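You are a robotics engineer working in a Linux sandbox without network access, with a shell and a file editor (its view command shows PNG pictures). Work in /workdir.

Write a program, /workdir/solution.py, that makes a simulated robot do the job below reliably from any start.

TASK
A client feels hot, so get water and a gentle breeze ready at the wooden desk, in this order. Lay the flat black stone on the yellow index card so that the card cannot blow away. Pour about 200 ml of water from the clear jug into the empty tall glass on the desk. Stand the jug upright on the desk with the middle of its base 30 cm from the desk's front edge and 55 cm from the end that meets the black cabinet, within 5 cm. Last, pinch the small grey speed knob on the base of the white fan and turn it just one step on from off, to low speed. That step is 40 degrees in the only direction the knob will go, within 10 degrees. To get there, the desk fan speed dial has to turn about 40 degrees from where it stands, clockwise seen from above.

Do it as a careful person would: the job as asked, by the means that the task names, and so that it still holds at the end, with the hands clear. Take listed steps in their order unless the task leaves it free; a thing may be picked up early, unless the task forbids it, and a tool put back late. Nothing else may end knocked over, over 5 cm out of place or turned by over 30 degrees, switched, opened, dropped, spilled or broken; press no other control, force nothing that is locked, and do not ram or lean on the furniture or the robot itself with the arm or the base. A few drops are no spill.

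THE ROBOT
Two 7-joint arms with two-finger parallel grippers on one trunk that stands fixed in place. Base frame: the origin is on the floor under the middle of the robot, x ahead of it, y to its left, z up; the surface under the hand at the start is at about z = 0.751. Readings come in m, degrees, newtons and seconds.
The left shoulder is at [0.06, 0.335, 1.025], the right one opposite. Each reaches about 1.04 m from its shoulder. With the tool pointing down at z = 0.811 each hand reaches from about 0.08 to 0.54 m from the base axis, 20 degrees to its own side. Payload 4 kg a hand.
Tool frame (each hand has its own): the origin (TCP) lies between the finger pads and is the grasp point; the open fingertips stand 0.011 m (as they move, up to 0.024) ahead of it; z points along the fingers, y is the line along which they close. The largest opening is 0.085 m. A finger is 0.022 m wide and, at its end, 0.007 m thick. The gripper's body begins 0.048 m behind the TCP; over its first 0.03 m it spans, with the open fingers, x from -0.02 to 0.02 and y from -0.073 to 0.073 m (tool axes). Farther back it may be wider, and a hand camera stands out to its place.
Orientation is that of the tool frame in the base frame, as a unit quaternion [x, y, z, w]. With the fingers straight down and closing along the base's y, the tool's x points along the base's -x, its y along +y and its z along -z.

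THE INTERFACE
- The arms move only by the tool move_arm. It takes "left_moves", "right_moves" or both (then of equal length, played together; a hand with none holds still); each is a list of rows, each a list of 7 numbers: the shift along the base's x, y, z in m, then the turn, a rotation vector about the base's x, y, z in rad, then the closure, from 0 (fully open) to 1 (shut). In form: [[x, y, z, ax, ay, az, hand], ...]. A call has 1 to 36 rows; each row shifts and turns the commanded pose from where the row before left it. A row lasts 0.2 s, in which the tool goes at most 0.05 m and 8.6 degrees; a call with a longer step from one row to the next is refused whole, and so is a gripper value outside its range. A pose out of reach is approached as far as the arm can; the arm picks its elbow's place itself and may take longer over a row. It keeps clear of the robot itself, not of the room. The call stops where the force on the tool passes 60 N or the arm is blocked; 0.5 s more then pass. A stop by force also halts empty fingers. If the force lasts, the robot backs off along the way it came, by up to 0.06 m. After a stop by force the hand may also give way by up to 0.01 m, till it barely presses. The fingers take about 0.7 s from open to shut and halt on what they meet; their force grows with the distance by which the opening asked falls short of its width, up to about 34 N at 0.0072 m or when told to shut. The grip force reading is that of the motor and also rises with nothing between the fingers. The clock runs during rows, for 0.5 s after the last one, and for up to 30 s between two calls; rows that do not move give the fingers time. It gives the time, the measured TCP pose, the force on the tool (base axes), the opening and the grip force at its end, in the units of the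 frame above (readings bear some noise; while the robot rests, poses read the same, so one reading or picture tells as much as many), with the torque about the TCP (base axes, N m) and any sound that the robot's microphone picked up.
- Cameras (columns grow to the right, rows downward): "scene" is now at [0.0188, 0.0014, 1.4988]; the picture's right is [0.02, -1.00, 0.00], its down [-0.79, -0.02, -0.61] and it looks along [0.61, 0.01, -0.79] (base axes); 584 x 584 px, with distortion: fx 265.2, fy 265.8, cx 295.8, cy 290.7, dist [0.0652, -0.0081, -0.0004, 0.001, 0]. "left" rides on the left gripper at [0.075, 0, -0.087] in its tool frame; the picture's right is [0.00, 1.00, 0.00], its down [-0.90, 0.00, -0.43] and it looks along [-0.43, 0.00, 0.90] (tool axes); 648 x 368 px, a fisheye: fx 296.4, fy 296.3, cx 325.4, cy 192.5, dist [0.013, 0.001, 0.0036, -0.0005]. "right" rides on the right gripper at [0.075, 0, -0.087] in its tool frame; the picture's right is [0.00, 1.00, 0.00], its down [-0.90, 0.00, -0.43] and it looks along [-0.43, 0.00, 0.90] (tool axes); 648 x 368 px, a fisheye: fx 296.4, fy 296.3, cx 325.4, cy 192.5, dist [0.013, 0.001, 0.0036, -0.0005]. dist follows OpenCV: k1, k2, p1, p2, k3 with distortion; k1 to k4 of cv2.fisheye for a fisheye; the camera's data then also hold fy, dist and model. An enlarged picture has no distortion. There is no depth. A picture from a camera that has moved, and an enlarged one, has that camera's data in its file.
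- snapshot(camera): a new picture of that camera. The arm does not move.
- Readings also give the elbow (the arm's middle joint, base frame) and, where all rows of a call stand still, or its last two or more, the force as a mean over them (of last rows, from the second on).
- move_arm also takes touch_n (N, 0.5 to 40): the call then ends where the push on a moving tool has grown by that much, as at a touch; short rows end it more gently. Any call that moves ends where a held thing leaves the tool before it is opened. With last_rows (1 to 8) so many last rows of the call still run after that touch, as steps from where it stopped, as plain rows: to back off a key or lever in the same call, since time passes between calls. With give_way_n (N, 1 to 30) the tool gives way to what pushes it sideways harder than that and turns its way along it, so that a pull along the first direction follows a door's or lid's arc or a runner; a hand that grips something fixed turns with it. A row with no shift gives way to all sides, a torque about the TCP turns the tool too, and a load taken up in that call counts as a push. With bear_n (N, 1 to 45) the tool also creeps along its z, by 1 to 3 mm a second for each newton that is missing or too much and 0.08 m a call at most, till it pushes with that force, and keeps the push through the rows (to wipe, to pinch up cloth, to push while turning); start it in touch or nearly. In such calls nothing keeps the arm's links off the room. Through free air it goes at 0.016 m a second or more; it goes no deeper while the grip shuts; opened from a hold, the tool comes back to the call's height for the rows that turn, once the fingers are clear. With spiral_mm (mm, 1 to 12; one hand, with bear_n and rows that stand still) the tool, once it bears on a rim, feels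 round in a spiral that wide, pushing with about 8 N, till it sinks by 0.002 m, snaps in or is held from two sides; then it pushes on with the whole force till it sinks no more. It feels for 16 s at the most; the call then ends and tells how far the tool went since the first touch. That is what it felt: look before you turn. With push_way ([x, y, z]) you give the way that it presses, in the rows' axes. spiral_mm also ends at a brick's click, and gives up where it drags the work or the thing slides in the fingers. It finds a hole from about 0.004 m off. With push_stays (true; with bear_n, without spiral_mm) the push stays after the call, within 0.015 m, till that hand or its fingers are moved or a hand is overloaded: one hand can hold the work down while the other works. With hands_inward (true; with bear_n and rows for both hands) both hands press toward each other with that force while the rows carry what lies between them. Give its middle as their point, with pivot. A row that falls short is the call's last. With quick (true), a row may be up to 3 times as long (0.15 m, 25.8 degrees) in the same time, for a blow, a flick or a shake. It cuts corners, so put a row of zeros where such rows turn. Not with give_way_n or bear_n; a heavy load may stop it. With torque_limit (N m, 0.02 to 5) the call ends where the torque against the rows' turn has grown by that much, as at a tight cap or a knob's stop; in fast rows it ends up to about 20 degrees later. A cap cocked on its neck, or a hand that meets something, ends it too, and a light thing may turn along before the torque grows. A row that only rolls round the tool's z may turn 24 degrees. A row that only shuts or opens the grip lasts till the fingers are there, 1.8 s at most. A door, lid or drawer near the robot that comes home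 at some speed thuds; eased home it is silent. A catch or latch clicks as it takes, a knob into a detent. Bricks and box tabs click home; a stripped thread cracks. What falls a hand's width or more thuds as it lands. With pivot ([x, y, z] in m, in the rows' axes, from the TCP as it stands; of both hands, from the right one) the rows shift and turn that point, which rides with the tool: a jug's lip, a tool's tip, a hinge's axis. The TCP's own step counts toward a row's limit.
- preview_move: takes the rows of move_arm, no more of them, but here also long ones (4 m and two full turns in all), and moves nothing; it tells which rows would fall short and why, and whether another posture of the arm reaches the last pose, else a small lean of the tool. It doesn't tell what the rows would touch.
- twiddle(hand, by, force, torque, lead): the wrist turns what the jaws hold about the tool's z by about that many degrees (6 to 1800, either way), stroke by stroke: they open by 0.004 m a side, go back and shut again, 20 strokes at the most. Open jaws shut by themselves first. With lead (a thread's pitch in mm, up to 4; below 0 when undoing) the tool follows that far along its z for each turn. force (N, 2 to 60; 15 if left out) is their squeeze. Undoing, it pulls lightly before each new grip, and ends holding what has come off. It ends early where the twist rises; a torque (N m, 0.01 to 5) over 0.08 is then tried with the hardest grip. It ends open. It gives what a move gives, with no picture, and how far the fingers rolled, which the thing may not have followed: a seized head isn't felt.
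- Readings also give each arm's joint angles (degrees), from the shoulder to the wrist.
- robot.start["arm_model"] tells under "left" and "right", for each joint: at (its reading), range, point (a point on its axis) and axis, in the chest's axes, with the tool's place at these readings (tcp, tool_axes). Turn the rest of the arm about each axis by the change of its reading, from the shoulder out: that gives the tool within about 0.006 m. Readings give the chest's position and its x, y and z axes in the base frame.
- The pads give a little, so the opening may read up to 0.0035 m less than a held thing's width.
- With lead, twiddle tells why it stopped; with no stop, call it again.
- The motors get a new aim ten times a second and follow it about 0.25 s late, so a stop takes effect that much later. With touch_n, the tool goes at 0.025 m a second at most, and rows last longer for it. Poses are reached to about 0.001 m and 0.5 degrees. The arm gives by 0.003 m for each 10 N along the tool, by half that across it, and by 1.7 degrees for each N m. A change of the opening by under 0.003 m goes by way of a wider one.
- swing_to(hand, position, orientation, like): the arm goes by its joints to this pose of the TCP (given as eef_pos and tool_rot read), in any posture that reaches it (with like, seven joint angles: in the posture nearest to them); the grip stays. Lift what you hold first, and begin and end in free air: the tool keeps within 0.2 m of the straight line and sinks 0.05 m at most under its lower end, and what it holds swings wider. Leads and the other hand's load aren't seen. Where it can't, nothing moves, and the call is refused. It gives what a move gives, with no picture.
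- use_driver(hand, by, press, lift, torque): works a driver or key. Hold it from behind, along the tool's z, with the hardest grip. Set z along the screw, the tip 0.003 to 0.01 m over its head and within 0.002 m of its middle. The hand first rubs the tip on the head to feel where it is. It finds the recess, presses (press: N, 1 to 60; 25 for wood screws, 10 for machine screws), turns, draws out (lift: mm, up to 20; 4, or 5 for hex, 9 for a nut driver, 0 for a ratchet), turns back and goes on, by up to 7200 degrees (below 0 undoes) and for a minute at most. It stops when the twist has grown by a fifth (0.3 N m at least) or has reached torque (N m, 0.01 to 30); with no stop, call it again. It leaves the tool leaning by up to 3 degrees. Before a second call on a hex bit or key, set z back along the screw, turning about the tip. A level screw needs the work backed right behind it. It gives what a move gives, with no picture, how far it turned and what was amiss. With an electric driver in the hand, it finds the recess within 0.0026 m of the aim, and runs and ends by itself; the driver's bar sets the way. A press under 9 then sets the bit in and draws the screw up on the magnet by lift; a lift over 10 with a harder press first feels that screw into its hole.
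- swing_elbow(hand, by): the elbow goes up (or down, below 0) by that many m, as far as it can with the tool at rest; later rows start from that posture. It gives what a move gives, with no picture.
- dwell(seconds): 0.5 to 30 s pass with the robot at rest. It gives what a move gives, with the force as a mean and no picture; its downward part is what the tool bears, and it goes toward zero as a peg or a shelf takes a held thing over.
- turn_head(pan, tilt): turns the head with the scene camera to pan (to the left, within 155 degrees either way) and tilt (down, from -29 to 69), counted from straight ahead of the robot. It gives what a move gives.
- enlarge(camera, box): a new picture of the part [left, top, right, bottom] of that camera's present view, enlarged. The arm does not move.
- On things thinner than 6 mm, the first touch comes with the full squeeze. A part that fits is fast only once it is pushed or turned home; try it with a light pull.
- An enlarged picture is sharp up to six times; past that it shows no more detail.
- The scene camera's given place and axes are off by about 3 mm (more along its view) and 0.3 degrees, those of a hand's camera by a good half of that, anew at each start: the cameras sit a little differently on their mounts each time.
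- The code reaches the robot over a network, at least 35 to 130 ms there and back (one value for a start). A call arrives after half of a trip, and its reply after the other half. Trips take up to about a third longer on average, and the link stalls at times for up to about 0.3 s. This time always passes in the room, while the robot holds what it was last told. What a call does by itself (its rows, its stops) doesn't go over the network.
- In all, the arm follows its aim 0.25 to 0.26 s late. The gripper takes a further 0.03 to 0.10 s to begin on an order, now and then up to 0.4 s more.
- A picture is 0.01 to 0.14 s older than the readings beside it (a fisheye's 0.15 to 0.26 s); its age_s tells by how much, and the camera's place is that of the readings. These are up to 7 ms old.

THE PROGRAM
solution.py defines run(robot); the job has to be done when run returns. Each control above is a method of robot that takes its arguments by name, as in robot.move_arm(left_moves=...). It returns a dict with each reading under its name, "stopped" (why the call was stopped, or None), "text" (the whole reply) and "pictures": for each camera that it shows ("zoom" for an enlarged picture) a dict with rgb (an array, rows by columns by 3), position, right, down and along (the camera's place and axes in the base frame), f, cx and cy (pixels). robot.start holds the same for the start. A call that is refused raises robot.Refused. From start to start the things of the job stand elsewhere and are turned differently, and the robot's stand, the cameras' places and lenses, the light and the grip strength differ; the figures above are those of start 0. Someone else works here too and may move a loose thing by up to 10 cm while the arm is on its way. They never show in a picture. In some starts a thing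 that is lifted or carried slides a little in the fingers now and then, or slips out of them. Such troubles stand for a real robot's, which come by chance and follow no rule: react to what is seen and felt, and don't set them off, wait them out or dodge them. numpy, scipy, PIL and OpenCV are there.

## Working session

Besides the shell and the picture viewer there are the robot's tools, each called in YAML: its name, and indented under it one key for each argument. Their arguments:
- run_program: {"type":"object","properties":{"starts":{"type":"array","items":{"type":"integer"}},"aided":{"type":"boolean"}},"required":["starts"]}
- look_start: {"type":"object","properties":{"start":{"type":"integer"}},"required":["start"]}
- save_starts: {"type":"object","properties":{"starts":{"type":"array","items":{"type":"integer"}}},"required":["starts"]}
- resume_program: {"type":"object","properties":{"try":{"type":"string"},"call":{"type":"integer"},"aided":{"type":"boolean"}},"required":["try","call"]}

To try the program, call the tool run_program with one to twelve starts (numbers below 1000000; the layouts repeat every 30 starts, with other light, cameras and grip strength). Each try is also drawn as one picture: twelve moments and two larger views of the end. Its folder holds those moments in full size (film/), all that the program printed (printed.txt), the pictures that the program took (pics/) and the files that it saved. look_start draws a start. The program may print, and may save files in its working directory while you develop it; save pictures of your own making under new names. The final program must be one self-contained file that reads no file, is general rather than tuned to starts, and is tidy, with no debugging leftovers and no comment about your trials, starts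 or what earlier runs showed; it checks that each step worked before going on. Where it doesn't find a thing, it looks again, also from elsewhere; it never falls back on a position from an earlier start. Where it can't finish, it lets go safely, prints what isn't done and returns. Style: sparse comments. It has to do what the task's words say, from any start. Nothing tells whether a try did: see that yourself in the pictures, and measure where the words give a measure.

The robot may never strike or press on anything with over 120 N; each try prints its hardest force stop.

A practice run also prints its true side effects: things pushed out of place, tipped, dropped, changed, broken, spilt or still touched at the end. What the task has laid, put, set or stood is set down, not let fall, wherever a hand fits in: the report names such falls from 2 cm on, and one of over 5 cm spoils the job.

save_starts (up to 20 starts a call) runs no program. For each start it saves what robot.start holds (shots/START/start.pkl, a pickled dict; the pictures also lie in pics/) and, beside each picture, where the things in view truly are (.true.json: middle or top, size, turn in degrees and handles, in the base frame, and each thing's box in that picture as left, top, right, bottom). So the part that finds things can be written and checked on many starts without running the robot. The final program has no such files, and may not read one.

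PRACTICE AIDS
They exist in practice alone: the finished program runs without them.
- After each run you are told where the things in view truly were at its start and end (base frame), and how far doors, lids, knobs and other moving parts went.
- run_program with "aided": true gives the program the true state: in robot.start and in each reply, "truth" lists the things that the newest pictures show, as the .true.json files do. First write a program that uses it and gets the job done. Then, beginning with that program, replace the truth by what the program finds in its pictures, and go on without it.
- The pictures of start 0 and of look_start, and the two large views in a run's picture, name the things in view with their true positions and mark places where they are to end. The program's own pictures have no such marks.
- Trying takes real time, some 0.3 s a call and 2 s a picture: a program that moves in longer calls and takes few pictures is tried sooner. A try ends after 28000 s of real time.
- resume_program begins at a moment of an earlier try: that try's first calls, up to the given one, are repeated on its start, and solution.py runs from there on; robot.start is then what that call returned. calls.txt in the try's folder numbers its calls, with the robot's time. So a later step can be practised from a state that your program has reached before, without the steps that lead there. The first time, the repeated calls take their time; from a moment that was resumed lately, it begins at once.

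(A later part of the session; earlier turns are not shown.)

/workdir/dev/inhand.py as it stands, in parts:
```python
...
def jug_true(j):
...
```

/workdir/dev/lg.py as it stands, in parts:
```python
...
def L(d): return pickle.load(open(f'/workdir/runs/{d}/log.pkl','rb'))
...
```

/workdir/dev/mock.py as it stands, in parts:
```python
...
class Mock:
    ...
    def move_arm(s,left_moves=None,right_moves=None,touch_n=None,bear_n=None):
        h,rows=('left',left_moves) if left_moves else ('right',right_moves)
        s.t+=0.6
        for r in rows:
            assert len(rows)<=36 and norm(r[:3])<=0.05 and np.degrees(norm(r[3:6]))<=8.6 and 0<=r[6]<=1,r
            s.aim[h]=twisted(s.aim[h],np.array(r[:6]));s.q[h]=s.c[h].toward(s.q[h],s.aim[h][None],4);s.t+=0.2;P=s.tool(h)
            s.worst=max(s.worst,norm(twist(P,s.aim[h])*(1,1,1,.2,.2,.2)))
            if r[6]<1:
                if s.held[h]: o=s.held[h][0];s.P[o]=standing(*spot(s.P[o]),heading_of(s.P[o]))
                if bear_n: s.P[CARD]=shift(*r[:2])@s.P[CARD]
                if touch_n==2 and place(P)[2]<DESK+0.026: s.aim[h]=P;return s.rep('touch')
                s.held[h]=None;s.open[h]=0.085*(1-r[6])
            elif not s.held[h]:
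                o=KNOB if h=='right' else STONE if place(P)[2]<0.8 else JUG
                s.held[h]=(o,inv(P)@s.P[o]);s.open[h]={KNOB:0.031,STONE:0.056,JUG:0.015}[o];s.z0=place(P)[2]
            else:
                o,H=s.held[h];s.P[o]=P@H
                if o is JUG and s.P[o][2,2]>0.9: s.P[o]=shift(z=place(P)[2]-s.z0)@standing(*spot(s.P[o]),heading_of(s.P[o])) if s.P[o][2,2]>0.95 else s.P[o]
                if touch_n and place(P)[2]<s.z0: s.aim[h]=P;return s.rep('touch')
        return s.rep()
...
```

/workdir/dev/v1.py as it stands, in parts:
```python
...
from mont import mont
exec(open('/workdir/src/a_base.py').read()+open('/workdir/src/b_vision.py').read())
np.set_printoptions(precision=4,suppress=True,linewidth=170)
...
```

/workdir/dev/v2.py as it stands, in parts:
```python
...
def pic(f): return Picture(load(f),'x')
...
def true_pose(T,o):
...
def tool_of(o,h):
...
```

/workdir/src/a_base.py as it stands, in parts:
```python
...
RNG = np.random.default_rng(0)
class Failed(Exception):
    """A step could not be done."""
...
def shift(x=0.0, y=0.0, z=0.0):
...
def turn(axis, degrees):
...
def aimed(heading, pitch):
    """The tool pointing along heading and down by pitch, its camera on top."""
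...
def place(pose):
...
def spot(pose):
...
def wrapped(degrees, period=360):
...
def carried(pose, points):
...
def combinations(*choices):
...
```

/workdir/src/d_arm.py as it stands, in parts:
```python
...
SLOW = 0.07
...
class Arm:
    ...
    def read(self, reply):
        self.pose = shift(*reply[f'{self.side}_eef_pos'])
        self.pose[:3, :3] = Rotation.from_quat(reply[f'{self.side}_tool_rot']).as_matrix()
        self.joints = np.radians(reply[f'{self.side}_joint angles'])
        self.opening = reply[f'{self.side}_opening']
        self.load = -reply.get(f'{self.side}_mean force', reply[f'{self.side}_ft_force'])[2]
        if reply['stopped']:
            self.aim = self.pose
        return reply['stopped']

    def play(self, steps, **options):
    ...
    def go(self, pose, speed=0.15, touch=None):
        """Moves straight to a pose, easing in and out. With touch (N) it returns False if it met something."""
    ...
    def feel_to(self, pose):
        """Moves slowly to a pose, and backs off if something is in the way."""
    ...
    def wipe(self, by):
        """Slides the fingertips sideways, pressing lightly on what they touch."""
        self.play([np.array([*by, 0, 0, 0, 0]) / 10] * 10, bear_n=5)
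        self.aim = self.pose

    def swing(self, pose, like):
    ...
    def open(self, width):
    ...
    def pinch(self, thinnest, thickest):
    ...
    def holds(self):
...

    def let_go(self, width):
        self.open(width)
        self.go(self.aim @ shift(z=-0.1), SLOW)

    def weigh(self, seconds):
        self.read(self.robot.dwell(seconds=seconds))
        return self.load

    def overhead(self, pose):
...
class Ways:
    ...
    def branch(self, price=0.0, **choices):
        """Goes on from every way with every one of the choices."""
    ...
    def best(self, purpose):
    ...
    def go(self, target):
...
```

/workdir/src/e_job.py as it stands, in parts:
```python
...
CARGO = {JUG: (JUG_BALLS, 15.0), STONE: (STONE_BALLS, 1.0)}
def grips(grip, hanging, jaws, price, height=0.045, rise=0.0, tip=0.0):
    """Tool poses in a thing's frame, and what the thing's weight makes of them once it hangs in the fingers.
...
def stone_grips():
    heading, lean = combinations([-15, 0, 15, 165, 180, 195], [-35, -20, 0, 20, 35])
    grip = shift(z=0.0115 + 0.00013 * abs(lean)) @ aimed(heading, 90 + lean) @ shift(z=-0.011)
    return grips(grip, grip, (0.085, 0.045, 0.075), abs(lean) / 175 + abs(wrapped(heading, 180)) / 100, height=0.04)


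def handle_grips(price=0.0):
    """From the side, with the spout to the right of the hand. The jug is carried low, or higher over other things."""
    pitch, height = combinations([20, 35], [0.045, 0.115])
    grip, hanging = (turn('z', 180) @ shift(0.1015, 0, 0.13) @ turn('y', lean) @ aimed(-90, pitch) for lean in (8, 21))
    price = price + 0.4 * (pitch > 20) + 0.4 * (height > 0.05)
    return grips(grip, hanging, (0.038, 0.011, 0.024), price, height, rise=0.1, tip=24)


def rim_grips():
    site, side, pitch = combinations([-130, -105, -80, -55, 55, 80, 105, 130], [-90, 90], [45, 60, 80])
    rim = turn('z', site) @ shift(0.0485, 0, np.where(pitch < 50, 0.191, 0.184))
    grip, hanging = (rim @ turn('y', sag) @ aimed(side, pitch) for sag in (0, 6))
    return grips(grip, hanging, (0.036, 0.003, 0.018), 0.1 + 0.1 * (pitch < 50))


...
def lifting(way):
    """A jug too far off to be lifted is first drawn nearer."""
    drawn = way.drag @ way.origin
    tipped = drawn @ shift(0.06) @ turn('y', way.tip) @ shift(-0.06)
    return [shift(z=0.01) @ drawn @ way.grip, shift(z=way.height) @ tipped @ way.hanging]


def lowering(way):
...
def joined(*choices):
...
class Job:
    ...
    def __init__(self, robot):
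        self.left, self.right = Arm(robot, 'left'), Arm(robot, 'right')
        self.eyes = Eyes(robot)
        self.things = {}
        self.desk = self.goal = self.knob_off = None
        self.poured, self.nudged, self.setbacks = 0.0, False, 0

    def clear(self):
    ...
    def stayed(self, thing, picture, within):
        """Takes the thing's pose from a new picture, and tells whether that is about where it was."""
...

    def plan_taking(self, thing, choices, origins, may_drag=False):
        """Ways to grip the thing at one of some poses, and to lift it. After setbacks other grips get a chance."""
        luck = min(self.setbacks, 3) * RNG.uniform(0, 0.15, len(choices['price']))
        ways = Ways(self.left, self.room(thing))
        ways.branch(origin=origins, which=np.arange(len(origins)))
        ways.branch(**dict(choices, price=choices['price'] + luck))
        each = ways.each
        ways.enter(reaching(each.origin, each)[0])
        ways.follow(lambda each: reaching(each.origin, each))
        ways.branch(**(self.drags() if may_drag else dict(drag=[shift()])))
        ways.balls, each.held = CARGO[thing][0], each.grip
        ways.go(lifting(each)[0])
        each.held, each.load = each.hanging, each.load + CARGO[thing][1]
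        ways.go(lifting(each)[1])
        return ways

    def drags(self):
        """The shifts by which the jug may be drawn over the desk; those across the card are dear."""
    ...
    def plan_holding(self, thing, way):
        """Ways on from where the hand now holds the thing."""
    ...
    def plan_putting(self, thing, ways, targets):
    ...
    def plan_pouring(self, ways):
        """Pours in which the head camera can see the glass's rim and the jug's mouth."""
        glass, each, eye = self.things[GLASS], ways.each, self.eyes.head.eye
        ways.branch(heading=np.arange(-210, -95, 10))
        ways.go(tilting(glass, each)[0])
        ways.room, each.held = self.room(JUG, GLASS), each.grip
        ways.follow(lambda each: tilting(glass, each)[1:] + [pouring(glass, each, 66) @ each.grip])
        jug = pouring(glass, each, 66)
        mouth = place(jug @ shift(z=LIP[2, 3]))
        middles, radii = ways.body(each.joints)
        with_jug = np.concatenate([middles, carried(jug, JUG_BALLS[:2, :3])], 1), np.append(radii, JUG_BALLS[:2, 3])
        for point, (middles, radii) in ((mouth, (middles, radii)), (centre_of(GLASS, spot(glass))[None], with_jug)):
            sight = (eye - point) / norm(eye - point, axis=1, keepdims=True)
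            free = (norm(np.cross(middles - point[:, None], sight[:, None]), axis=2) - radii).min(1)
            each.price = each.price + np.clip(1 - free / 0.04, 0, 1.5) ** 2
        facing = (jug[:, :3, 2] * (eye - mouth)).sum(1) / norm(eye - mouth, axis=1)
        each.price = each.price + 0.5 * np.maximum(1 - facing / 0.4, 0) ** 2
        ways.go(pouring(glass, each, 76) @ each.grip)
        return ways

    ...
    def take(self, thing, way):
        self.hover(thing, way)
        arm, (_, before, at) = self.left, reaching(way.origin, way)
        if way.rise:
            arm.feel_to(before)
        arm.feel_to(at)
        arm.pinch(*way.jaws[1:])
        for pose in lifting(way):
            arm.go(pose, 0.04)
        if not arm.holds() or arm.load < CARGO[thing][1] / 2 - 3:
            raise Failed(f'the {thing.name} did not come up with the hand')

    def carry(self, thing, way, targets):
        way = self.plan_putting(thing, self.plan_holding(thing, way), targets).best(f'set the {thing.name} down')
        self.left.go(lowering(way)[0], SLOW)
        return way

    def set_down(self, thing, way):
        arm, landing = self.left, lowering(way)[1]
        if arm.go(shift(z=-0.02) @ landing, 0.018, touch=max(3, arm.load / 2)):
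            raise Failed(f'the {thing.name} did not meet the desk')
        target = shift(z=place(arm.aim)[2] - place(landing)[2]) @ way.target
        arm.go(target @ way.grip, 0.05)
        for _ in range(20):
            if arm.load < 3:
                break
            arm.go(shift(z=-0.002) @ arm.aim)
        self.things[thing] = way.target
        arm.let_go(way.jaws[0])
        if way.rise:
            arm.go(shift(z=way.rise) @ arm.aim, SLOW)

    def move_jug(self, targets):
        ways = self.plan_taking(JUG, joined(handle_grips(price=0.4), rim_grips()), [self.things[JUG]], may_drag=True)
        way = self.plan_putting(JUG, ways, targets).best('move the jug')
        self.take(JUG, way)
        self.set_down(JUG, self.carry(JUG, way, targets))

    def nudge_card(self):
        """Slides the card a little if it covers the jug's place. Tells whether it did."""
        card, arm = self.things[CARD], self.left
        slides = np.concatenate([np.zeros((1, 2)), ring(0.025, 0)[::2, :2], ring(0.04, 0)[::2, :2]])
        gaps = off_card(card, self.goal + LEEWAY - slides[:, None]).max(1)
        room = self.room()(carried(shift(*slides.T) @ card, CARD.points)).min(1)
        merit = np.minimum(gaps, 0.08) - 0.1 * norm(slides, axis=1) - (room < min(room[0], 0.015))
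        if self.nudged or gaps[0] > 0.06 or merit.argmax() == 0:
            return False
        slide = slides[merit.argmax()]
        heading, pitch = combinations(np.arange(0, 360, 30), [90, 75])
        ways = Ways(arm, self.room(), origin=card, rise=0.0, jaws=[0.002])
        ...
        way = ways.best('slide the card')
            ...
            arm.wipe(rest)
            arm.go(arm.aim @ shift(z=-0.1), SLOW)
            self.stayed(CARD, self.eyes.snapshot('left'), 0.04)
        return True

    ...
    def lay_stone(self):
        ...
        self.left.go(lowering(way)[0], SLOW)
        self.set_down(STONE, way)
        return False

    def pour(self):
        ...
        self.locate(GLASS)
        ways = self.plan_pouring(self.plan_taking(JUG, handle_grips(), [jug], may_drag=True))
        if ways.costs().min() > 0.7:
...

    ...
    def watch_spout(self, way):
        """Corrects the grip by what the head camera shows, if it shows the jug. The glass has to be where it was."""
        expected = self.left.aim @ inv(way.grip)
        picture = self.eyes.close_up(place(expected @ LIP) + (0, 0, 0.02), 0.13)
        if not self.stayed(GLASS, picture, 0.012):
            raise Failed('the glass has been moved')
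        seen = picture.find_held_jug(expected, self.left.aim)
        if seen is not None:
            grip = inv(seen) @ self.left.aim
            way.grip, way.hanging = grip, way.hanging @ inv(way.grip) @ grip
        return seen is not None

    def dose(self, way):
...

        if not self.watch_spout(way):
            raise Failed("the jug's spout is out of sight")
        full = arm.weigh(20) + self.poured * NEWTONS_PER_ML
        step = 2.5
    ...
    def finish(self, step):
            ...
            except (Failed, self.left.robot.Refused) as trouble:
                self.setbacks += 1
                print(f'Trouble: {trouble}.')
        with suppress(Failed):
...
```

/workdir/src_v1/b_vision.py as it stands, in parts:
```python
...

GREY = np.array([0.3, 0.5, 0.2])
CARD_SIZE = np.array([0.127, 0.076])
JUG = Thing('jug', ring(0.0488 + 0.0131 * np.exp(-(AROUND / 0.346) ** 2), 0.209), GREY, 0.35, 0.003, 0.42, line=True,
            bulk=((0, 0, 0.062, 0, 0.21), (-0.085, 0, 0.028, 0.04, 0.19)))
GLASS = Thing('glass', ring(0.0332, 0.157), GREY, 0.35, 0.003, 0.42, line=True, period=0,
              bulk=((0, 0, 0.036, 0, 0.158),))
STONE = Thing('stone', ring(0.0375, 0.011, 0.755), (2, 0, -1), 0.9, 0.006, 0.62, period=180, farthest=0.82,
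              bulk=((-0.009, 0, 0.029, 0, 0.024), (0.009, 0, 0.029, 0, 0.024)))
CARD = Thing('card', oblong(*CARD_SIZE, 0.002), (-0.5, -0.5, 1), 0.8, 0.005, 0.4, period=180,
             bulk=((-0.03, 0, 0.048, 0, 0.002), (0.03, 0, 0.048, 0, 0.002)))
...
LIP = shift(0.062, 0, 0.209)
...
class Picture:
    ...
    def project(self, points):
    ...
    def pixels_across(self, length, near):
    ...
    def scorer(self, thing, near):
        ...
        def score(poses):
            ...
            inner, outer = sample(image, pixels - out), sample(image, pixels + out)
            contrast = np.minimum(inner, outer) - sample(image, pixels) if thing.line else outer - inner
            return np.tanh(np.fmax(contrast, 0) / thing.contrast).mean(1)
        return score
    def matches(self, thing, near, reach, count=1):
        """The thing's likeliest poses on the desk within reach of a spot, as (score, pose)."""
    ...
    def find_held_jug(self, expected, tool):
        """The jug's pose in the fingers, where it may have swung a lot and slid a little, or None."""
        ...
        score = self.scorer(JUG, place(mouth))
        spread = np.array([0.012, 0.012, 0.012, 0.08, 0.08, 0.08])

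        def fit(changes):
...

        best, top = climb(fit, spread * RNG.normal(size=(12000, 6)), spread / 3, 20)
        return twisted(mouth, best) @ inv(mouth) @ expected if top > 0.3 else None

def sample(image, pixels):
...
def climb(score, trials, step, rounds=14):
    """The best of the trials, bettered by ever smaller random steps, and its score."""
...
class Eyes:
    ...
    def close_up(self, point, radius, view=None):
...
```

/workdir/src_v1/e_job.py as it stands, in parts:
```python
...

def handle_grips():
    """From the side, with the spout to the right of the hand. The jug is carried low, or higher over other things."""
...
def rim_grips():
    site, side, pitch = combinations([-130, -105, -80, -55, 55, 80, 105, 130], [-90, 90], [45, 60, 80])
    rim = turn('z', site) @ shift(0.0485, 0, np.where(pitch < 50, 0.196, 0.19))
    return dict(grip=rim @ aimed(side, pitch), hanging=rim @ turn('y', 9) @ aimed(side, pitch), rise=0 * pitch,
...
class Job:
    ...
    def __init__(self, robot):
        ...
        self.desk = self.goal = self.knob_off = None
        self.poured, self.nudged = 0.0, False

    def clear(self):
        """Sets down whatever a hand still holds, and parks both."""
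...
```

View /tmp/a.png

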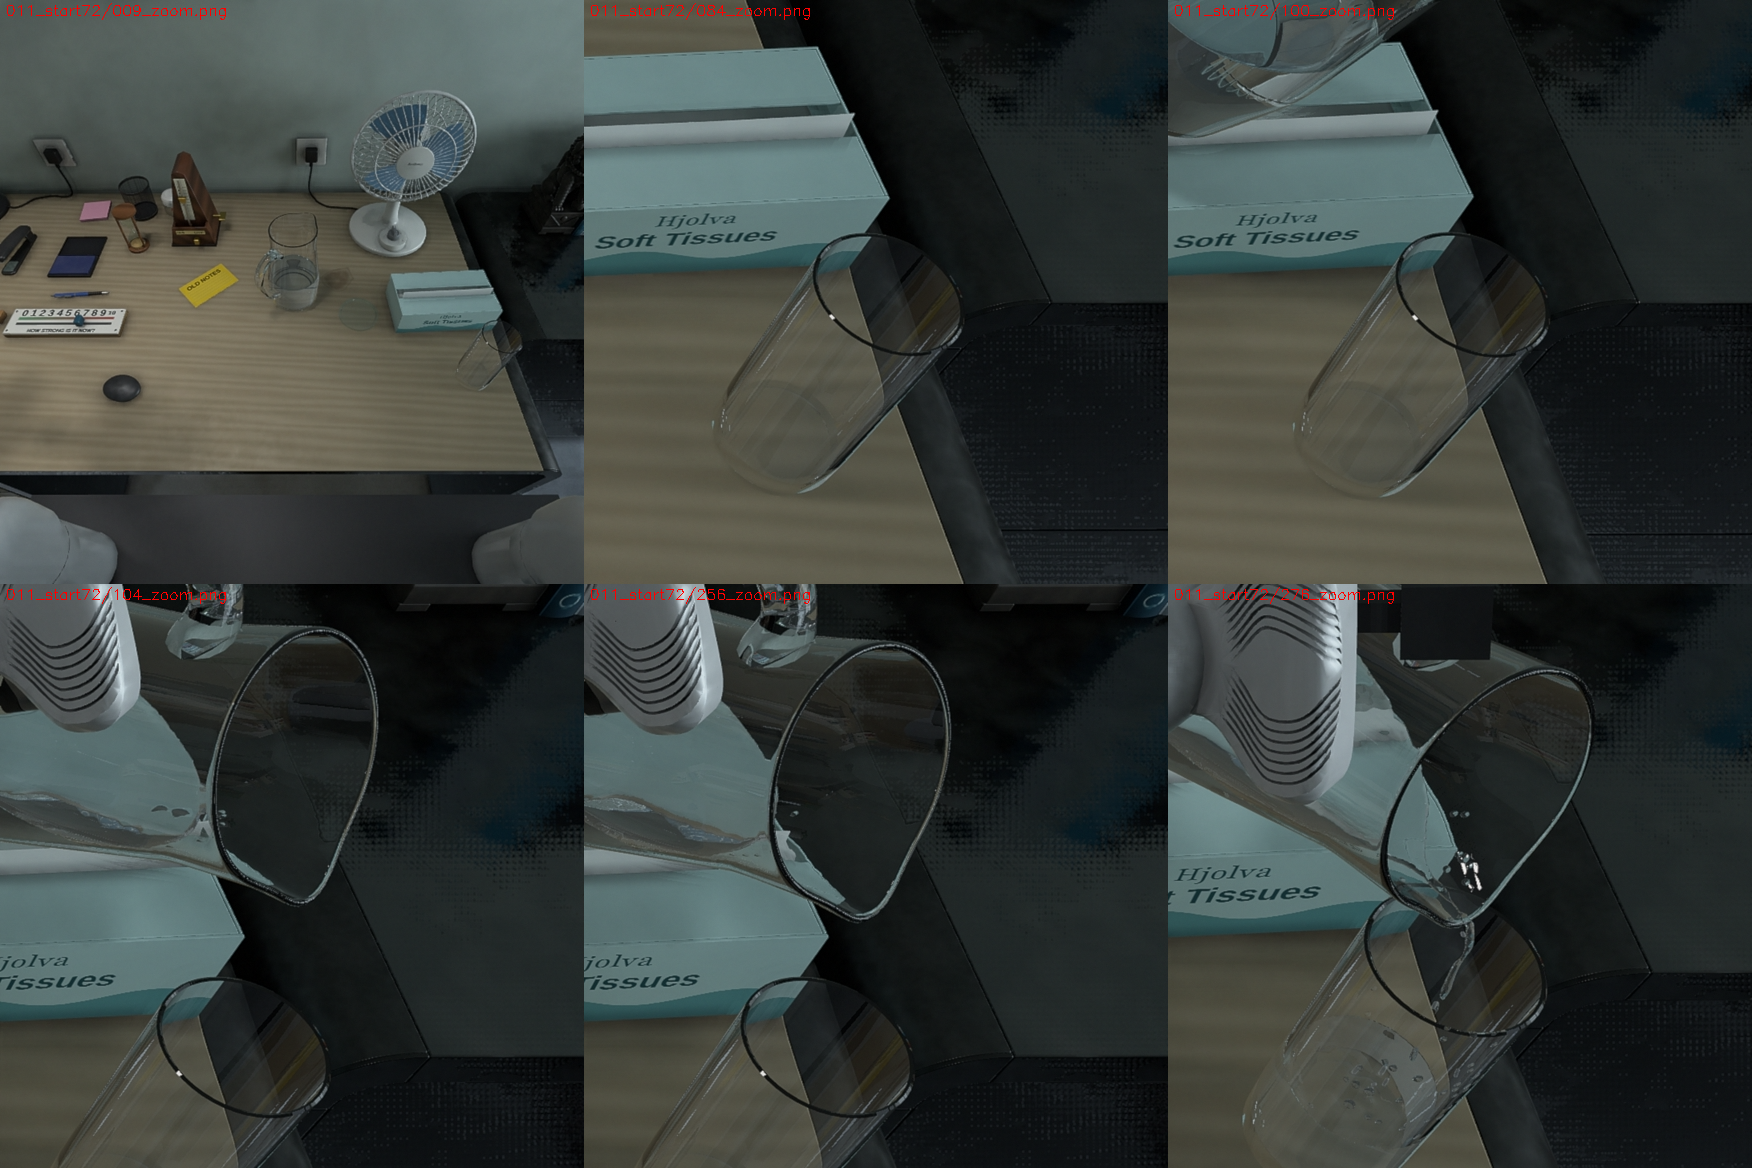

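```bash
cd /workdir/dev; cat pourfit.py; cat rect.py | head -30; cat d5.py | head -50; nproc
```

```text
import numpy as np
rng=np.random.default_rng(0)
def sim(ctl,k,p,onset):
    st=dict(V=0.,tilt=58.)
    def adv(T,to=None):
        a=st['tilt'];vs=[]
        for t in np.arange(0,T,0.05):
            if to is not None: st['tilt']=a+(to-a)*min(1,max(0,(t-0.25))/max(T-0.5,0.1))
            h=max(30*(st['tilt']-onset)-st['V'],0);st['V']+=0.05*k*50*(h/50)**p;vs.append(st['V'])
        if to is not None: st['tilt']=to
        return np.mean(vs)
    def go(t): adv(0.9+abs(t-st['tilt'])*0.25,t+rng.normal(0,0.15))
    def weigh(s): v=adv(s);adv(0.6);return v+rng.normal(0,16/np.sqrt(s))
    n=ctl(go,weigh);return st['V'],n
def make(lag,gain,stop,minstep,dw,base):
    def ctl(go,weigh):
        full=weigh(base);tilt=59+rng.uniform(-1,1);step=2.5;poured=0;n=0
        for _ in range(3):
            while poured<stop:
                tilt+=step;go(tilt);n+=1
                before,poured=poured,weigh(dw)-full
                step=np.clip(gain*(200-poured-lag*max(poured-before,0))/30,minstep,2.5)
            go(tilt-8);poured=weigh(10)-full
            if poured>184: break
            step=(200-poured)/30*gain
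        return n
    return ctl
for name,c in dict(old=make(0.3,1,190,0.1,3,10),a=make(0.5,0.6,190,0.1,3,15),b=make(0.5,0.6,192,0.1,4,15),c=make(0.6,0.7,190,0.1,4,15),d=make(0.5,0.5,190,0.1,4,20),e=make(0.6,0.6,188,0.1,5,20)).items():
    print(name,end=' ')
    for k,p in ((0.33,1),(0.35,1.5),(0.25,1.5),(0.5,1.5)):
        r=np.array([sim(c,k,p,rng.uniform(64.5,66.5)) for _ in range(150)]);print(f'| {r[:,0].mean():.0f}±{r[:,0].std():.1f} [{r[:,0].min():.0f},{r[:,0].max():.0f}] n{r[:,1].mean():.1f}',end=' ')
    print()
import sys,json;sys.path.insert(0,'/workdir/dev')
from lib0 import *
from mont import mont
def load(f):
    c=json.load(open(f.replace('.png','.json')));c={k:(np.array(v) if isinstance(v,list) else v) for k,v in c.items()}
    c['rgb']=cv2.imread(f)[...,::-1].copy();return c
def rect(c,o,ex,ey,xr,yr,res,grid=0.01,gain=1.6):
    xs=np.arange(xr[0],xr[1],res);ys=np.arange(yr[1],yr[0],-res)
    X,Y=np.meshgrid(xs,ys)
    P=np.asarray(o)+X[...,None]*np.asarray(ex)+Y[...,None]*np.asarray(ey)
    uv=project(c,P).astype(np.float32)
    im=cv2.remap(c['rgb'][...,::-1].copy(),uv[...,0],uv[...,1],cv2.INTER_CUBIC)
    im=np.clip(im*gain,0,255).astype(np.uint8)
    if grid:
        for x in np.arange(np.ceil(xr[0]/grid),xr[1]/grid):
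            for y in np.arange(np.ceil(yr[0]/grid),yr[1]/grid):
                p=(int(round((x*grid-xr[0])/res)),int(round((yr[1]-y*grid)/res)))
                cv2.circle(im,p,2 if x%5==0 and y%5==0 else 1,(0,0,255) if x==0 or y==0 else (0,255,255),-1)
    return im
if __name__=='__main__':
    d=np.array([np.cos(np.radians(-66.3)),np.sin(np.radians(-66.3)),0]);n=np.array([-d[1],d[0],0])
    o=np.array([0.827,0.084,0.751])
    a=load('runs/004_start5/pics/005_zoom.png');b=load('runs/004_start5/pics/036_zoom.png')
    ims=[rect(c,o,d,[0,0,1],(-0.11,0.11),(-0.02,0.23),0.00035) for c in (a,b)]
    ims+=[rect(a,o+[0,0,0.209],d,n,(-0.11,0.11),(-0.08,0.08),0.00035)]
    cv2.imwrite('dev/a.png',mont(ims,3))
from v2 import *
ims=[]
for f in sorted(glob.glob('/workdir/runs/009_start3*/pics/0[12]*.png')):
    n=int(f.split('/')[-1][:3])
    if n<11 or n>19 and n<23 or ('zoom' not in f and n<23): continue
    run=f.split('/pics')[0];K=true_pose(truth_of(run),KNOB)
    p=pic(f);t=time.time();M=p.matches(MARK,spot(K),0.025,1);sc,Q=M[0]
    print(f[-26:],round(sc,2),spot(Q)-spot(K),round(wrapped(heading_of(Q),180),1),round(time.time()-t,2))
2
```

```bash
cd /workdir/dev; cat > ds.py <<'E'
"""Pictures of the runs with the truth and the tool's pose beside them."""
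from lg import *
from inhand import *
import os
def items(*batches):
    for d in sorted(os.listdir('/workdir/runs')):
        if not any(d.startswith(b) for b in batches): continue
        log=L(d);fs=[f for f in sorted(glob.glob(f'/workdir/runs/{d}/pics/*.png')) if '/000_' not in f]
        calls=[(i,r) for i,r in enumerate(log) if r[0] in('snapshot','enlarge')]
        if len(fs)!=len(calls): print('mismatch',d,len(fs),len(calls));continue
        for f,(i,r) in zip(fs,calls):
            T={}
            for r2 in log[max(0,i-1):i+1]: T.update({t['name']:t for t in r2[2].get('truth',[])})
            mv=next((r2[2] for r2 in log[:i][::-1] if 'left_eef_pos' in r2[2]),None)
            yield SimpleNamespace(run=d,call=i+1,f=f,where=r[5],T=T,tool=tool_of(mv,'left') if mv else None,reading=mv)
E
cat > e1.py <<'E'
from ds import *
def make(bright,dark):
  def scorer(self, thing, near):
        reach = max(1.3, self.pixels_across(thing.width, near))
        image = cv2.GaussianBlur(self.light @ np.float32(thing.shade), (0, 0), 0.35 * reach)
        def score(poses):
            pixels = self.project(carried(poses, thing.points))
            along = np.roll(pixels, -1, 1) - np.roll(pixels, 1, 1)
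            out = along[..., ::-1] * np.float32([-reach, reach]) / (np.hypot(along[..., :1], along[..., 1:]) + 1e-6)
            inner, outer,mid = sample(image, pixels - out), sample(image, pixels + out),sample(image, pixels)
            contrast = np.minimum(inner, outer) - mid
            if bright:
                around=np.maximum(inner,outer)
                contrast=np.maximum(contrast,bright*(mid-around)*(around<np.log(dark+6)))
            return np.tanh(np.fmax(contrast, 0) / thing.contrast).mean(1)
        return score
  return scorer
V=[make(0,0),make(1,60),make(1,255)]
seen=set()
for it in items('010','011'):
    if 'watch_spout' in it.where and (it.run,) not in seen:
        seen.add((it.run,));p=pic(it.f);J,_=jug_true(it.T['water jug']);G=true_pose(it.T,GLASS);s=''
        for v in V:
            Picture.scorer=v
            S=p.find_held_jug(J,it.tool);sc=p.scorer(JUG,place(J@shift(z=.209)))
            M=p.matches(GLASS,spot(G),0.12,3)
            s+=f" | jug {sc(S[None])[0] if S is not None else 0:.2f} {norm(place(S@LIP)-place(J@LIP))*1000 if S is not None else -1:.0f}mm glass {M[0][0]:.2f} {norm(spot(M[0][1])-spot(G))*1000:.0f}mm 2nd {M[1][0]:.2f}"
        print(it.run,it.call,s,flush=True)
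E
python e1.py
```

```text
010_start30 80  | jug 0.94 9mm glass 0.92 7mm 2nd 0.20 | jug 0.94 9mm glass 0.92 7mm 2nd 0.22 | jug 0.94 9mm glass 0.92 7mm 2nd 0.24
010_start33 91  | jug 0.80 4mm glass 0.95 2mm 2nd 0.27 | jug 0.80 4mm glass 0.95 2mm 2nd 0.28 | jug 0.80 3mm glass 0.95 2mm 2nd 0.28
010_start35 79  | jug 0.88 1mm glass 0.97 2mm 2nd 0.33 | jug 0.88 1mm glass 0.97 2mm 2nd 0.34 | jug 0.88 1mm glass 0.97 2mm 2nd 0.36
010_start37 78  | jug 0.52 9mm glass 0.91 3mm 2nd 0.26 | jug 0.60 6mm glass 0.91 3mm 2nd 0.26 | jug 0.63 6mm glass 0.91 3mm 2nd 0.28
010_start38 59  | jug 0.97 8mm glass 0.95 5mm 2nd 0.23 | jug 0.97 8mm glass 0.95 5mm 2nd 0.23 | jug 0.97 8mm glass 0.95 5mm 2nd 0.26
010_start41 77  | jug 0.77 6mm glass 0.89 2mm 2nd 0.27 | jug 0.77 7mm glass 0.89 2mm 2nd 0.27 | jug 0.77 5mm glass 0.89 2mm 2nd 0.27
011_start31 91  | jug 0.96 4mm glass 0.90 4mm 2nd 0.21 | jug 0.96 4mm glass 0.90 4mm 2nd 0.21 | jug 0.96 4mm glass 0.90 4mm 2nd 0.23
011_start44 78  | jug 0.72 8mm glass 0.88 8mm 2nd 0.28 | jug 0.74 8mm glass 0.88 8mm 2nd 0.28 | jug 0.76 8mm glass 0.88 8mm 2nd 0.28
011_start45 85  | jug 0.72 3mm glass 0.86 2mm 2nd 0.34 | jug 0.72 2mm glass 0.86 2mm 2nd 0.34 | jug 0.72 2mm glass 0.86 2mm 2nd 0.36
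011_start47 118  | jug 0.88 6mm glass 0.90 7mm 2nd 0.36 | jug 0.88 6mm glass 0.90 7mm 2nd 0.36 | jug 0.88 6mm glass 0.90 7mm 2nd 0.37
011_start48 148  | jug 0.74 2mm glass 0.95 4mm 2nd 0.31 | jug 0.74 2mm glass 0.95 4mm 2nd 0.31 | jug 0.74 2mm glass 0.95 4mm 2nd 0.32
011_start62 99  | jug 0.95 6mm glass 0.90 3mm 2nd 0.21 | jug 0.95 6mm glass 0.90 3mm 2nd 0.21 | jug 0.95 6mm glass 0.91 3mm 2nd 0.21
011_start64 112  | jug 0.61 8mm glass 0.97 7mm 2nd 0.31 | jug 0.72 8mm glass 0.97 7mm 2nd 0.31 | jug 0.76 7mm glass 0.97 7mm 2nd 0.33
011_start66 123  | jug 0.93 6mm glass 0.94 4mm 2nd 0.22 | jug 0.93 6mm glass 0.94 4mm 2nd 0.22 | jug 0.93 6mm glass 0.94 4mm 2nd 0.23
011_start72 82  | jug 0.00 -1mm glass 0.46 3mm 2nd 0.14 | jug 0.58 8mm glass 0.47 3mm 2nd 0.26 | jug 0.57 6mm glass 0.47 3mm 2nd 0.26
011_start73 122  | jug 0.97 3mm glass 0.95 2mm 2nd 0.28 | jug 0.97 3mm glass 0.95 2mm 2nd 0.26 | jug 0.97 3mm glass 0.95 2mm 2nd 0.27
011_start76 140  | jug 0.94 9mm glass 0.95 7mm 2nd 0.28 | jug 0.94 9mm glass 0.95 7mm 2nd 0.28 | jug 0.94 9mm glass 0.95 7mm 2nd 0.29
011_start79 80  | jug 0.96 3mm glass 0.96 3mm 2nd 0.21 | jug 0.96 3mm glass 0.96 3mm 2nd 0.21 | jug 0.96 3mm glass 0.96 3mm 2nd 0.21
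```

```bash
cd /workdir/dev; cat > e2.py <<'E'
from ds import *
ims=[]
for it in items('011_start72','011_start64','010_start37'):
    if 'watch_spout' in it.where or (it.call in(44,) and '72' in it.run):
        if it.call not in(44,82,112,78): continue
        p=pic(it.f);G=p.matches(GLASS,spot(true_pose(it.T,GLASS)),0.02)[0][1]
        for thing,P,R in((GLASS,G,0.0332),):
            a=np.linspace(-np.pi,np.pi,900);r=np.linspace(R+0.008,R-0.008,120)[:,None]
            pts=np.stack(np.broadcast_arrays(r*np.cos(a),r*np.sin(a),0.157),-1)
            px=p.project(carried(P,pts.reshape(-1,3)).reshape(pts.shape))
            g=sample(p.light@np.float32(GREY),px);ims.append(np.clip((np.nan_to_num(g)-2.6)*95,0,255).astype(np.uint8))
            print(it.run,it.call,np.exp(g[50:70:2,380]).round()-6,np.exp(g[40:80:2,300]).round()-6)
cv2.imwrite('/tmp/a.png',np.concatenate(ims))
E
python e2.py
```

```text
010_start37 78 [32. 22. 17. 14. 13. 20. 31. 45. 61. 66.] [74. 76. 71. 56. 38. 21. 13. 13. 13. 14. 21. 35. 56. 78. 79. 79. 76. 75. 74. 74.]
010_start37 82 [33. 20. 15. 12. 15. 20. 33. 50. 63. 72.] [81. 82. 76. 61. 40. 22. 12. 12. 12. 15. 24. 42. 65. 85. 88. 86. 83. 83. 81. 80.]
011_start64 112 [84. 34. 11.  6. 11. 15. 12. 11. 29. 88.] [ 89.  64.  46.  37.  36.  28.  15.  11.  16.  21.  11.   1.  12.  54. 114. 156. 134.  80.  49.  32.]
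011_start72 44 [20. 19. 19. 18. 17. 17. 16. 16. 15. 15.] [15. 15. 16. 17. 18. 17. 17. 18. 19. 21. 24. 26. 26. 27. 27. 26. 26. 26. 26. 26.]
011_start72 82 [21. 19. 18. 18. 18. 18. 17. 15. 14. 15.] [14. 14. 15. 16. 17. 17. 16. 16. 17. 21. 24. 27. 27. 27. 26. 26. 26. 26. 26. 26.]
```

View /tmp/a.png

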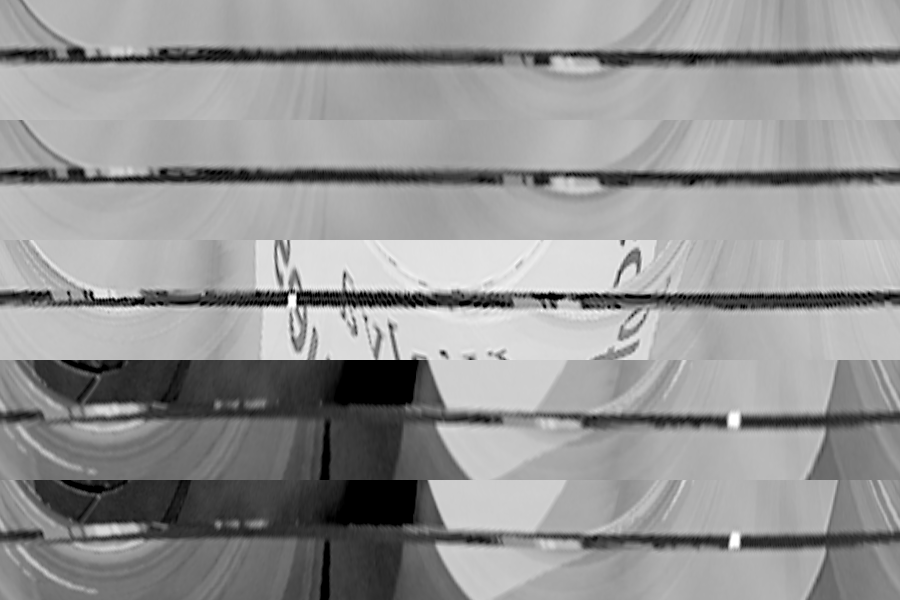

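```bash
cd /workdir; cp -r src src_v2; python - <<'E'
import re
def sub(f,a,b,n=1):
    s=open(f).read();assert s.count(a)==n,(f,a,s.count(a));open(f,'w').write(s.replace(a,b))
V,A,J='src/b_vision.py','src/d_arm.py','src/e_job.py'
sub(V,'''            contrast = np.minimum(inner, outer) - sample(image, pixels) if thing.line else outer - inner
''','''            contrast = outer - inner
            if thing.line:  # against the dark a rim shows bright, or not at all
                middle, beside = sample(image, pixels), np.maximum(inner, outer)
                contrast = np.maximum(np.minimum(inner, outer) - middle,
                                      (beside < DARK) * np.maximum(middle - beside, 0.05))
''')
sub(V,'''GREY = np.array([0.3, 0.5, 0.2])
''','''GREY = np.array([0.3, 0.5, 0.2])
DARK = np.log(50)
''')
sub(V,'bulk=((-0.009, 0, 0.029, 0, 0.024), (0.009, 0, 0.029, 0, 0.024)))','bulk=((-0.009, 0, 0.029, 0, 0.032), (0.009, 0, 0.029, 0, 0.032)))')
sub(V,'''        spread = np.array([0.012, 0.012, 0.012, 0.08, 0.08, 0.08])
''','''        spread = np.array([0.008, 0.008, 0.008, 0.11, 0.11, 0.11])
        trials = spread * RNG.normal(size=(20000, 6))
        trials[:, :3] += np.cross(trials[:, 3:], place(mouth) - place(tool))
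''')
sub(V,'''        best, top = climb(fit, spread * RNG.normal(size=(12000, 6)), spread / 3, 20)
''','''        best, top = climb(fit, trials, spread / 3, 20)
''')

sub(A,'''        self.load = -reply.get(f'{self.side}_mean force', reply[f'{self.side}_ft_force'])[2]
''','''        self.force = np.array(reply.get(f'{self.side}_mean force', reply[f'{self.side}_ft_force']))
        self.load = -self.force[2]
''')
sub(A,'''        """Slides the fingertips sideways, pressing lightly on what they touch."""
        self.play([np.array([*by, 0, 0, 0, 0]) / 10] * 10, bear_n=5)
        self.aim = self.pose
''','''        """Slides the fingertips sideways, pressing lightly on what they touch, and lifts them off."""
        self.play([np.array([*by, 0, 0, 0, 0]) / 10] * 10, bear_n=5)
        self.play([(0, 0, 0.003, 0, 0, 0)] * 8)
        self.aim = self.pose

    def give_way(self, per_newton):
        """Follows the force on the hand in small steps until none is left."""
        step = np.zeros(3)
        for _ in range(15):
            self.aim = shift(*step) @ self.aim
            self.play([np.pad(step, (0, 3))] + [np.zeros(6)] * 3)
            if norm(self.force) < 1.5:
                return
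            step = self.force * min(per_newton, 0.004 / norm(self.force))
''')
sub(A,'''    def let_go(self, width):
        self.open(width)
        self.go(self.aim @ shift(z=-0.1), SLOW)
''','''    def let_go(self, width):
        """Takes the load off the fingers, opens them and draws them back, yielding wherever they catch."""
        self.give_way(0.0004)
        self.open(width)
        for length in (0.01, 0.02, 0.03, 0.04):
            self.give_way(0.003)
            self.go(self.aim @ shift(z=-length), 0.05)
''')

sub(J,'''    heading, lean = combinations([-15, 0, 15, 165, 180, 195], [-35, -20, 0, 20, 35])
    grip = shift(z=0.0115 + 0.00013 * abs(lean)) @ aimed(heading, 90 + lean) @ shift(z=-0.011)
    return grips(grip, grip, (0.085, 0.045, 0.075), abs(lean) / 175 + abs(wrapped(heading, 180)) / 100, height=0.04)
''','''    """Across the stone, with the lowest part of the fingertips just over the desk and near the stone's middle."""
    heading, lean = combinations([-15, 0, 15, 165, 180, 195], [-30, -15, 0, 15, 30])
    side = np.sign(lean)
    grip = turn('z', heading) @ shift(0.005 * side, 0, 0.003) @ aimed(0, 90 + lean) @ shift(-0.011 * side, 0, -0.019)
    return grips(grip, grip, (0.085, 0.048, 0.078), (lean / 30) ** 2 + abs(wrapped(heading, 180)) / 100, height=0.04)
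''')
sub(J,'def handle_grips(price=0.0):','def handle_grips():')
sub(J,'''    price = price + 0.4 * (pitch > 20) + 0.4 * (height > 0.05)
    return grips(grip, hanging, (0.038, 0.011, 0.024), price, height, rise=0.1, tip=24)
''','''    price = 0.4 * (pitch > 20) + 0.4 * (height > 0.05)
    return grips(grip, hanging, (0.038, 0.011, 0.028), price, height, rise=0.1, tip=24)
''')
sub(J,'np.where(pitch < 50, 0.191, 0.184)','np.where(pitch < 50, 0.196, 0.19)')
sub(J,'''    """A jug too far off to be lifted is first drawn nearer."""
    drawn = way.drag @ way.origin
    tipped = drawn @ shift(0.06) @ turn('y', way.tip) @ shift(-0.06)
    return [shift(z=0.01) @ drawn @ way.grip, shift(z=way.height) @ tipped @ way.hanging]
''','''    """A jug too far off for the arm's strength is drawn nearer, with all the lift that the arm can give."""
    dragged = norm(spot(way.drag), axis=-1) > 0
    eased = shift(z=0.01 + 0.02 * dragged) @ way.origin @ way.grip
    tipped = way.origin @ shift(0.06) @ turn('y', way.tip) @ shift(-0.06)
    return [eased, way.drag @ eased, way.drag @ shift(z=way.height) @ tipped @ way.hanging]
''')
sub(J,'''        self.poured, self.nudged, self.setbacks = 0.0, False, 0
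''','''        self.poured, self.nudged = 0.0, False
        self.failed = []  # grips and pouring headings that went wrong
''')
sub(J,'''    def plan_taking(self, thing, choices, origins, may_drag=False):
        """Ways to grip the thing at one of some poses, and to lift it. After setbacks other grips get a chance."""
        luck = min(self.setbacks, 3) * RNG.uniform(0, 0.15, len(choices['price']))
''','''    def surcharges(self, choices):
        return np.array([0.5 * sum(np.array_equal(choice, failed) for failed in self.failed) for choice in choices])

    def plan_taking(self, thing, choices, origins, may_drag=False):
        """Ways to grip the thing at one of some poses, and to lift it."""
''')
sub(J,"price=choices['price'] + luck))","price=choices['price'] + self.surcharges(choices['grip'])))")
sub(J,'''        ways.go(lifting(each)[0])
        each.held, each.load = each.hanging, each.load + CARGO[thing][1]
        ways.go(lifting(each)[1])
''','''        ways.go(lifting(each)[1])
        each.held, each.load = each.hanging, each.load + CARGO[thing][1]
        ways.go(lifting(each)[2])
''')
sub(J,'''        ways.branch(heading=np.arange(-210, -95, 10))
''','''        headings = np.arange(-210, -95, 10)
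        ways.branch(heading=headings, price=self.surcharges(headings))
''')
sub(J,'''        if way.rise:
            arm.feel_to(before)
        arm.feel_to(at)
        arm.pinch(*way.jaws[1:])
        for pose in lifting(way):
            arm.go(pose, 0.04)
        if not arm.holds() or arm.load < CARGO[thing][1] / 2 - 3:
            raise Failed(f'the {thing.name} did not come up with the hand')

    def carry(self, thing, way, targets):
        way = self.plan_putting(thing, self.plan_holding(thing, way), targets).best(f'set the {thing.name} down')
        self.left.go(lowering(way)[0], SLOW)
        return way

    def set_down(self, thing, way):
        arm, landing = self.left, lowering(way)[1]
        if arm.go(shift(z=-0.02) @ landing, 0.018, touch=max(3, arm.load / 2)):
            raise Failed(f'the {thing.name} did not meet the desk')
        target = shift(z=place(arm.aim)[2] - place(landing)[2]) @ way.target
        arm.go(target @ way.grip, 0.05)
        for _ in range(20):
            if arm.load < 3:
                break
            arm.go(shift(z=-0.002) @ arm.aim)
        self.things[thing] = way.target
        arm.let_go(way.jaws[0])
        if way.rise:
            arm.go(shift(z=way.rise) @ arm.aim, SLOW)

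    def move_jug(self, targets):
        ways = self.plan_taking(JUG, joined(handle_grips(price=0.4), rim_grips()), [self.things[JUG]], may_drag=True)
        way = self.plan_putting(JUG, ways, targets).best('move the jug')
        self.take(JUG, way)
        self.set_down(JUG, self.carry(JUG, way, targets))
''','''        self.failed.append(way.grip)
        if way.rise:
            arm.feel_to(before)
        arm.feel_to(at)
        arm.pinch(*way.jaws[1:])
        for pose in lifting(way):
            arm.go(pose, 0.04)
        self.check_hold(thing, way)
        self.failed.pop()

    def check_hold(self, thing, way):
        self.left.pinch(*way.jaws[1:])
        if self.left.load < CARGO[thing][1] / 2 - 3:
            raise Failed(f'the {thing.name} does not hang in the fingers')

    def regrip(self, way, grip, picture):
        """Corrects the grip now in effect by how the jug shows in a picture. Tells how far its foot was off, or None."""
        tool = self.left.aim
        seen = picture.find_held_jug(tool @ inv(grip), tool)
        if seen is None:
            return None
        slip = inv(seen) @ tool @ inv(grip)
        way.grip, way.hanging = slip @ way.grip, slip @ way.hanging
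        return norm(place(slip))

    def hangs_true(self, way):
        mouth = place(self.left.aim @ inv(way.hanging) @ shift(z=LIP[2, 3]))
        return (self.regrip(way, way.hanging, self.eyes.close_up(mouth, 0.11)) or 0) < 0.012

    def carry(self, thing, way, targets):
        way = self.plan_putting(thing, self.plan_holding(thing, way), targets).best(f'set the {thing.name} down')
        self.left.go(lowering(way)[0], SLOW)
        self.check_hold(thing, way)
        return way

    def set_down(self, thing, way):
        arm, (over, landing) = self.left, lowering(way)
        arm.go(over, 0.05)
        if arm.go(shift(z=-0.03) @ landing, 0.018, touch=max(3, arm.load / 2)):
            raise Failed(f'the {thing.name} did not meet the desk')
        arm.go(shift(z=place(arm.aim)[2] - place(landing)[2]) @ way.target @ way.grip, 0.05)
        self.things[thing] = way.target
        arm.let_go(way.jaws[0])
        if way.rise:
            arm.go(shift(z=way.rise) @ arm.aim, SLOW)

    def put_jug(self, way, targets):
        self.hangs_true(way)
        for _ in range(3):
            way = self.carry(JUG, way, targets)
            if self.hangs_true(way):
                break
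        self.set_down(JUG, way)

    def move_jug(self, targets):
        ways = self.plan_taking(JUG, rim_grips(), [self.things[JUG]], may_drag=True)
        way = self.plan_putting(JUG, ways, targets).best('move the jug')
        self.take(JUG, way)
        self.put_jug(way, targets)
''')
sub(J,'''            arm.go(arm.aim @ shift(z=-0.1), SLOW)
            self.stayed(CARD''','''            arm.go(arm.aim @ shift(z=-0.08), SLOW)
            self.stayed(CARD''')
sub(J,'''        self.left.go(lowering(way)[0], SLOW)
        self.set_down(STONE, way)
''','''        self.set_down(STONE, way)
''')
sub(J,"self.plan_pouring(self.plan_taking(JUG, handle_grips(), [jug], may_drag=True))","self.plan_pouring(self.plan_taking(JUG, handle_grips(), [jug]))")
sub(J,"                self.set_down(JUG, self.carry(JUG, way, targets))\n","                self.put_jug(way, targets)\n")
sub(J,'''        """Corrects the grip by what the head camera shows, if it shows the jug. The glass has to be where it was."""
        expected = self.left.aim @ inv(way.grip)
        picture = self.eyes.close_up(place(expected @ LIP) + (0, 0, 0.02), 0.13)
        if not self.stayed(GLASS, picture, 0.012):
            raise Failed('the glass has been moved')
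        seen = picture.find_held_jug(expected, self.left.aim)
        if seen is not None:
            grip = inv(seen) @ self.left.aim
            way.grip, way.hanging = grip, way.hanging @ inv(way.grip) @ grip
        return seen is not None
''','''        """Corrects the grip and tells whether the jug showed. The glass has to be where it was."""
        picture = self.eyes.close_up(place(self.left.aim @ inv(way.grip) @ LIP) + (0, 0, 0.02), 0.13)
        if not self.stayed(GLASS, picture, 0.012):
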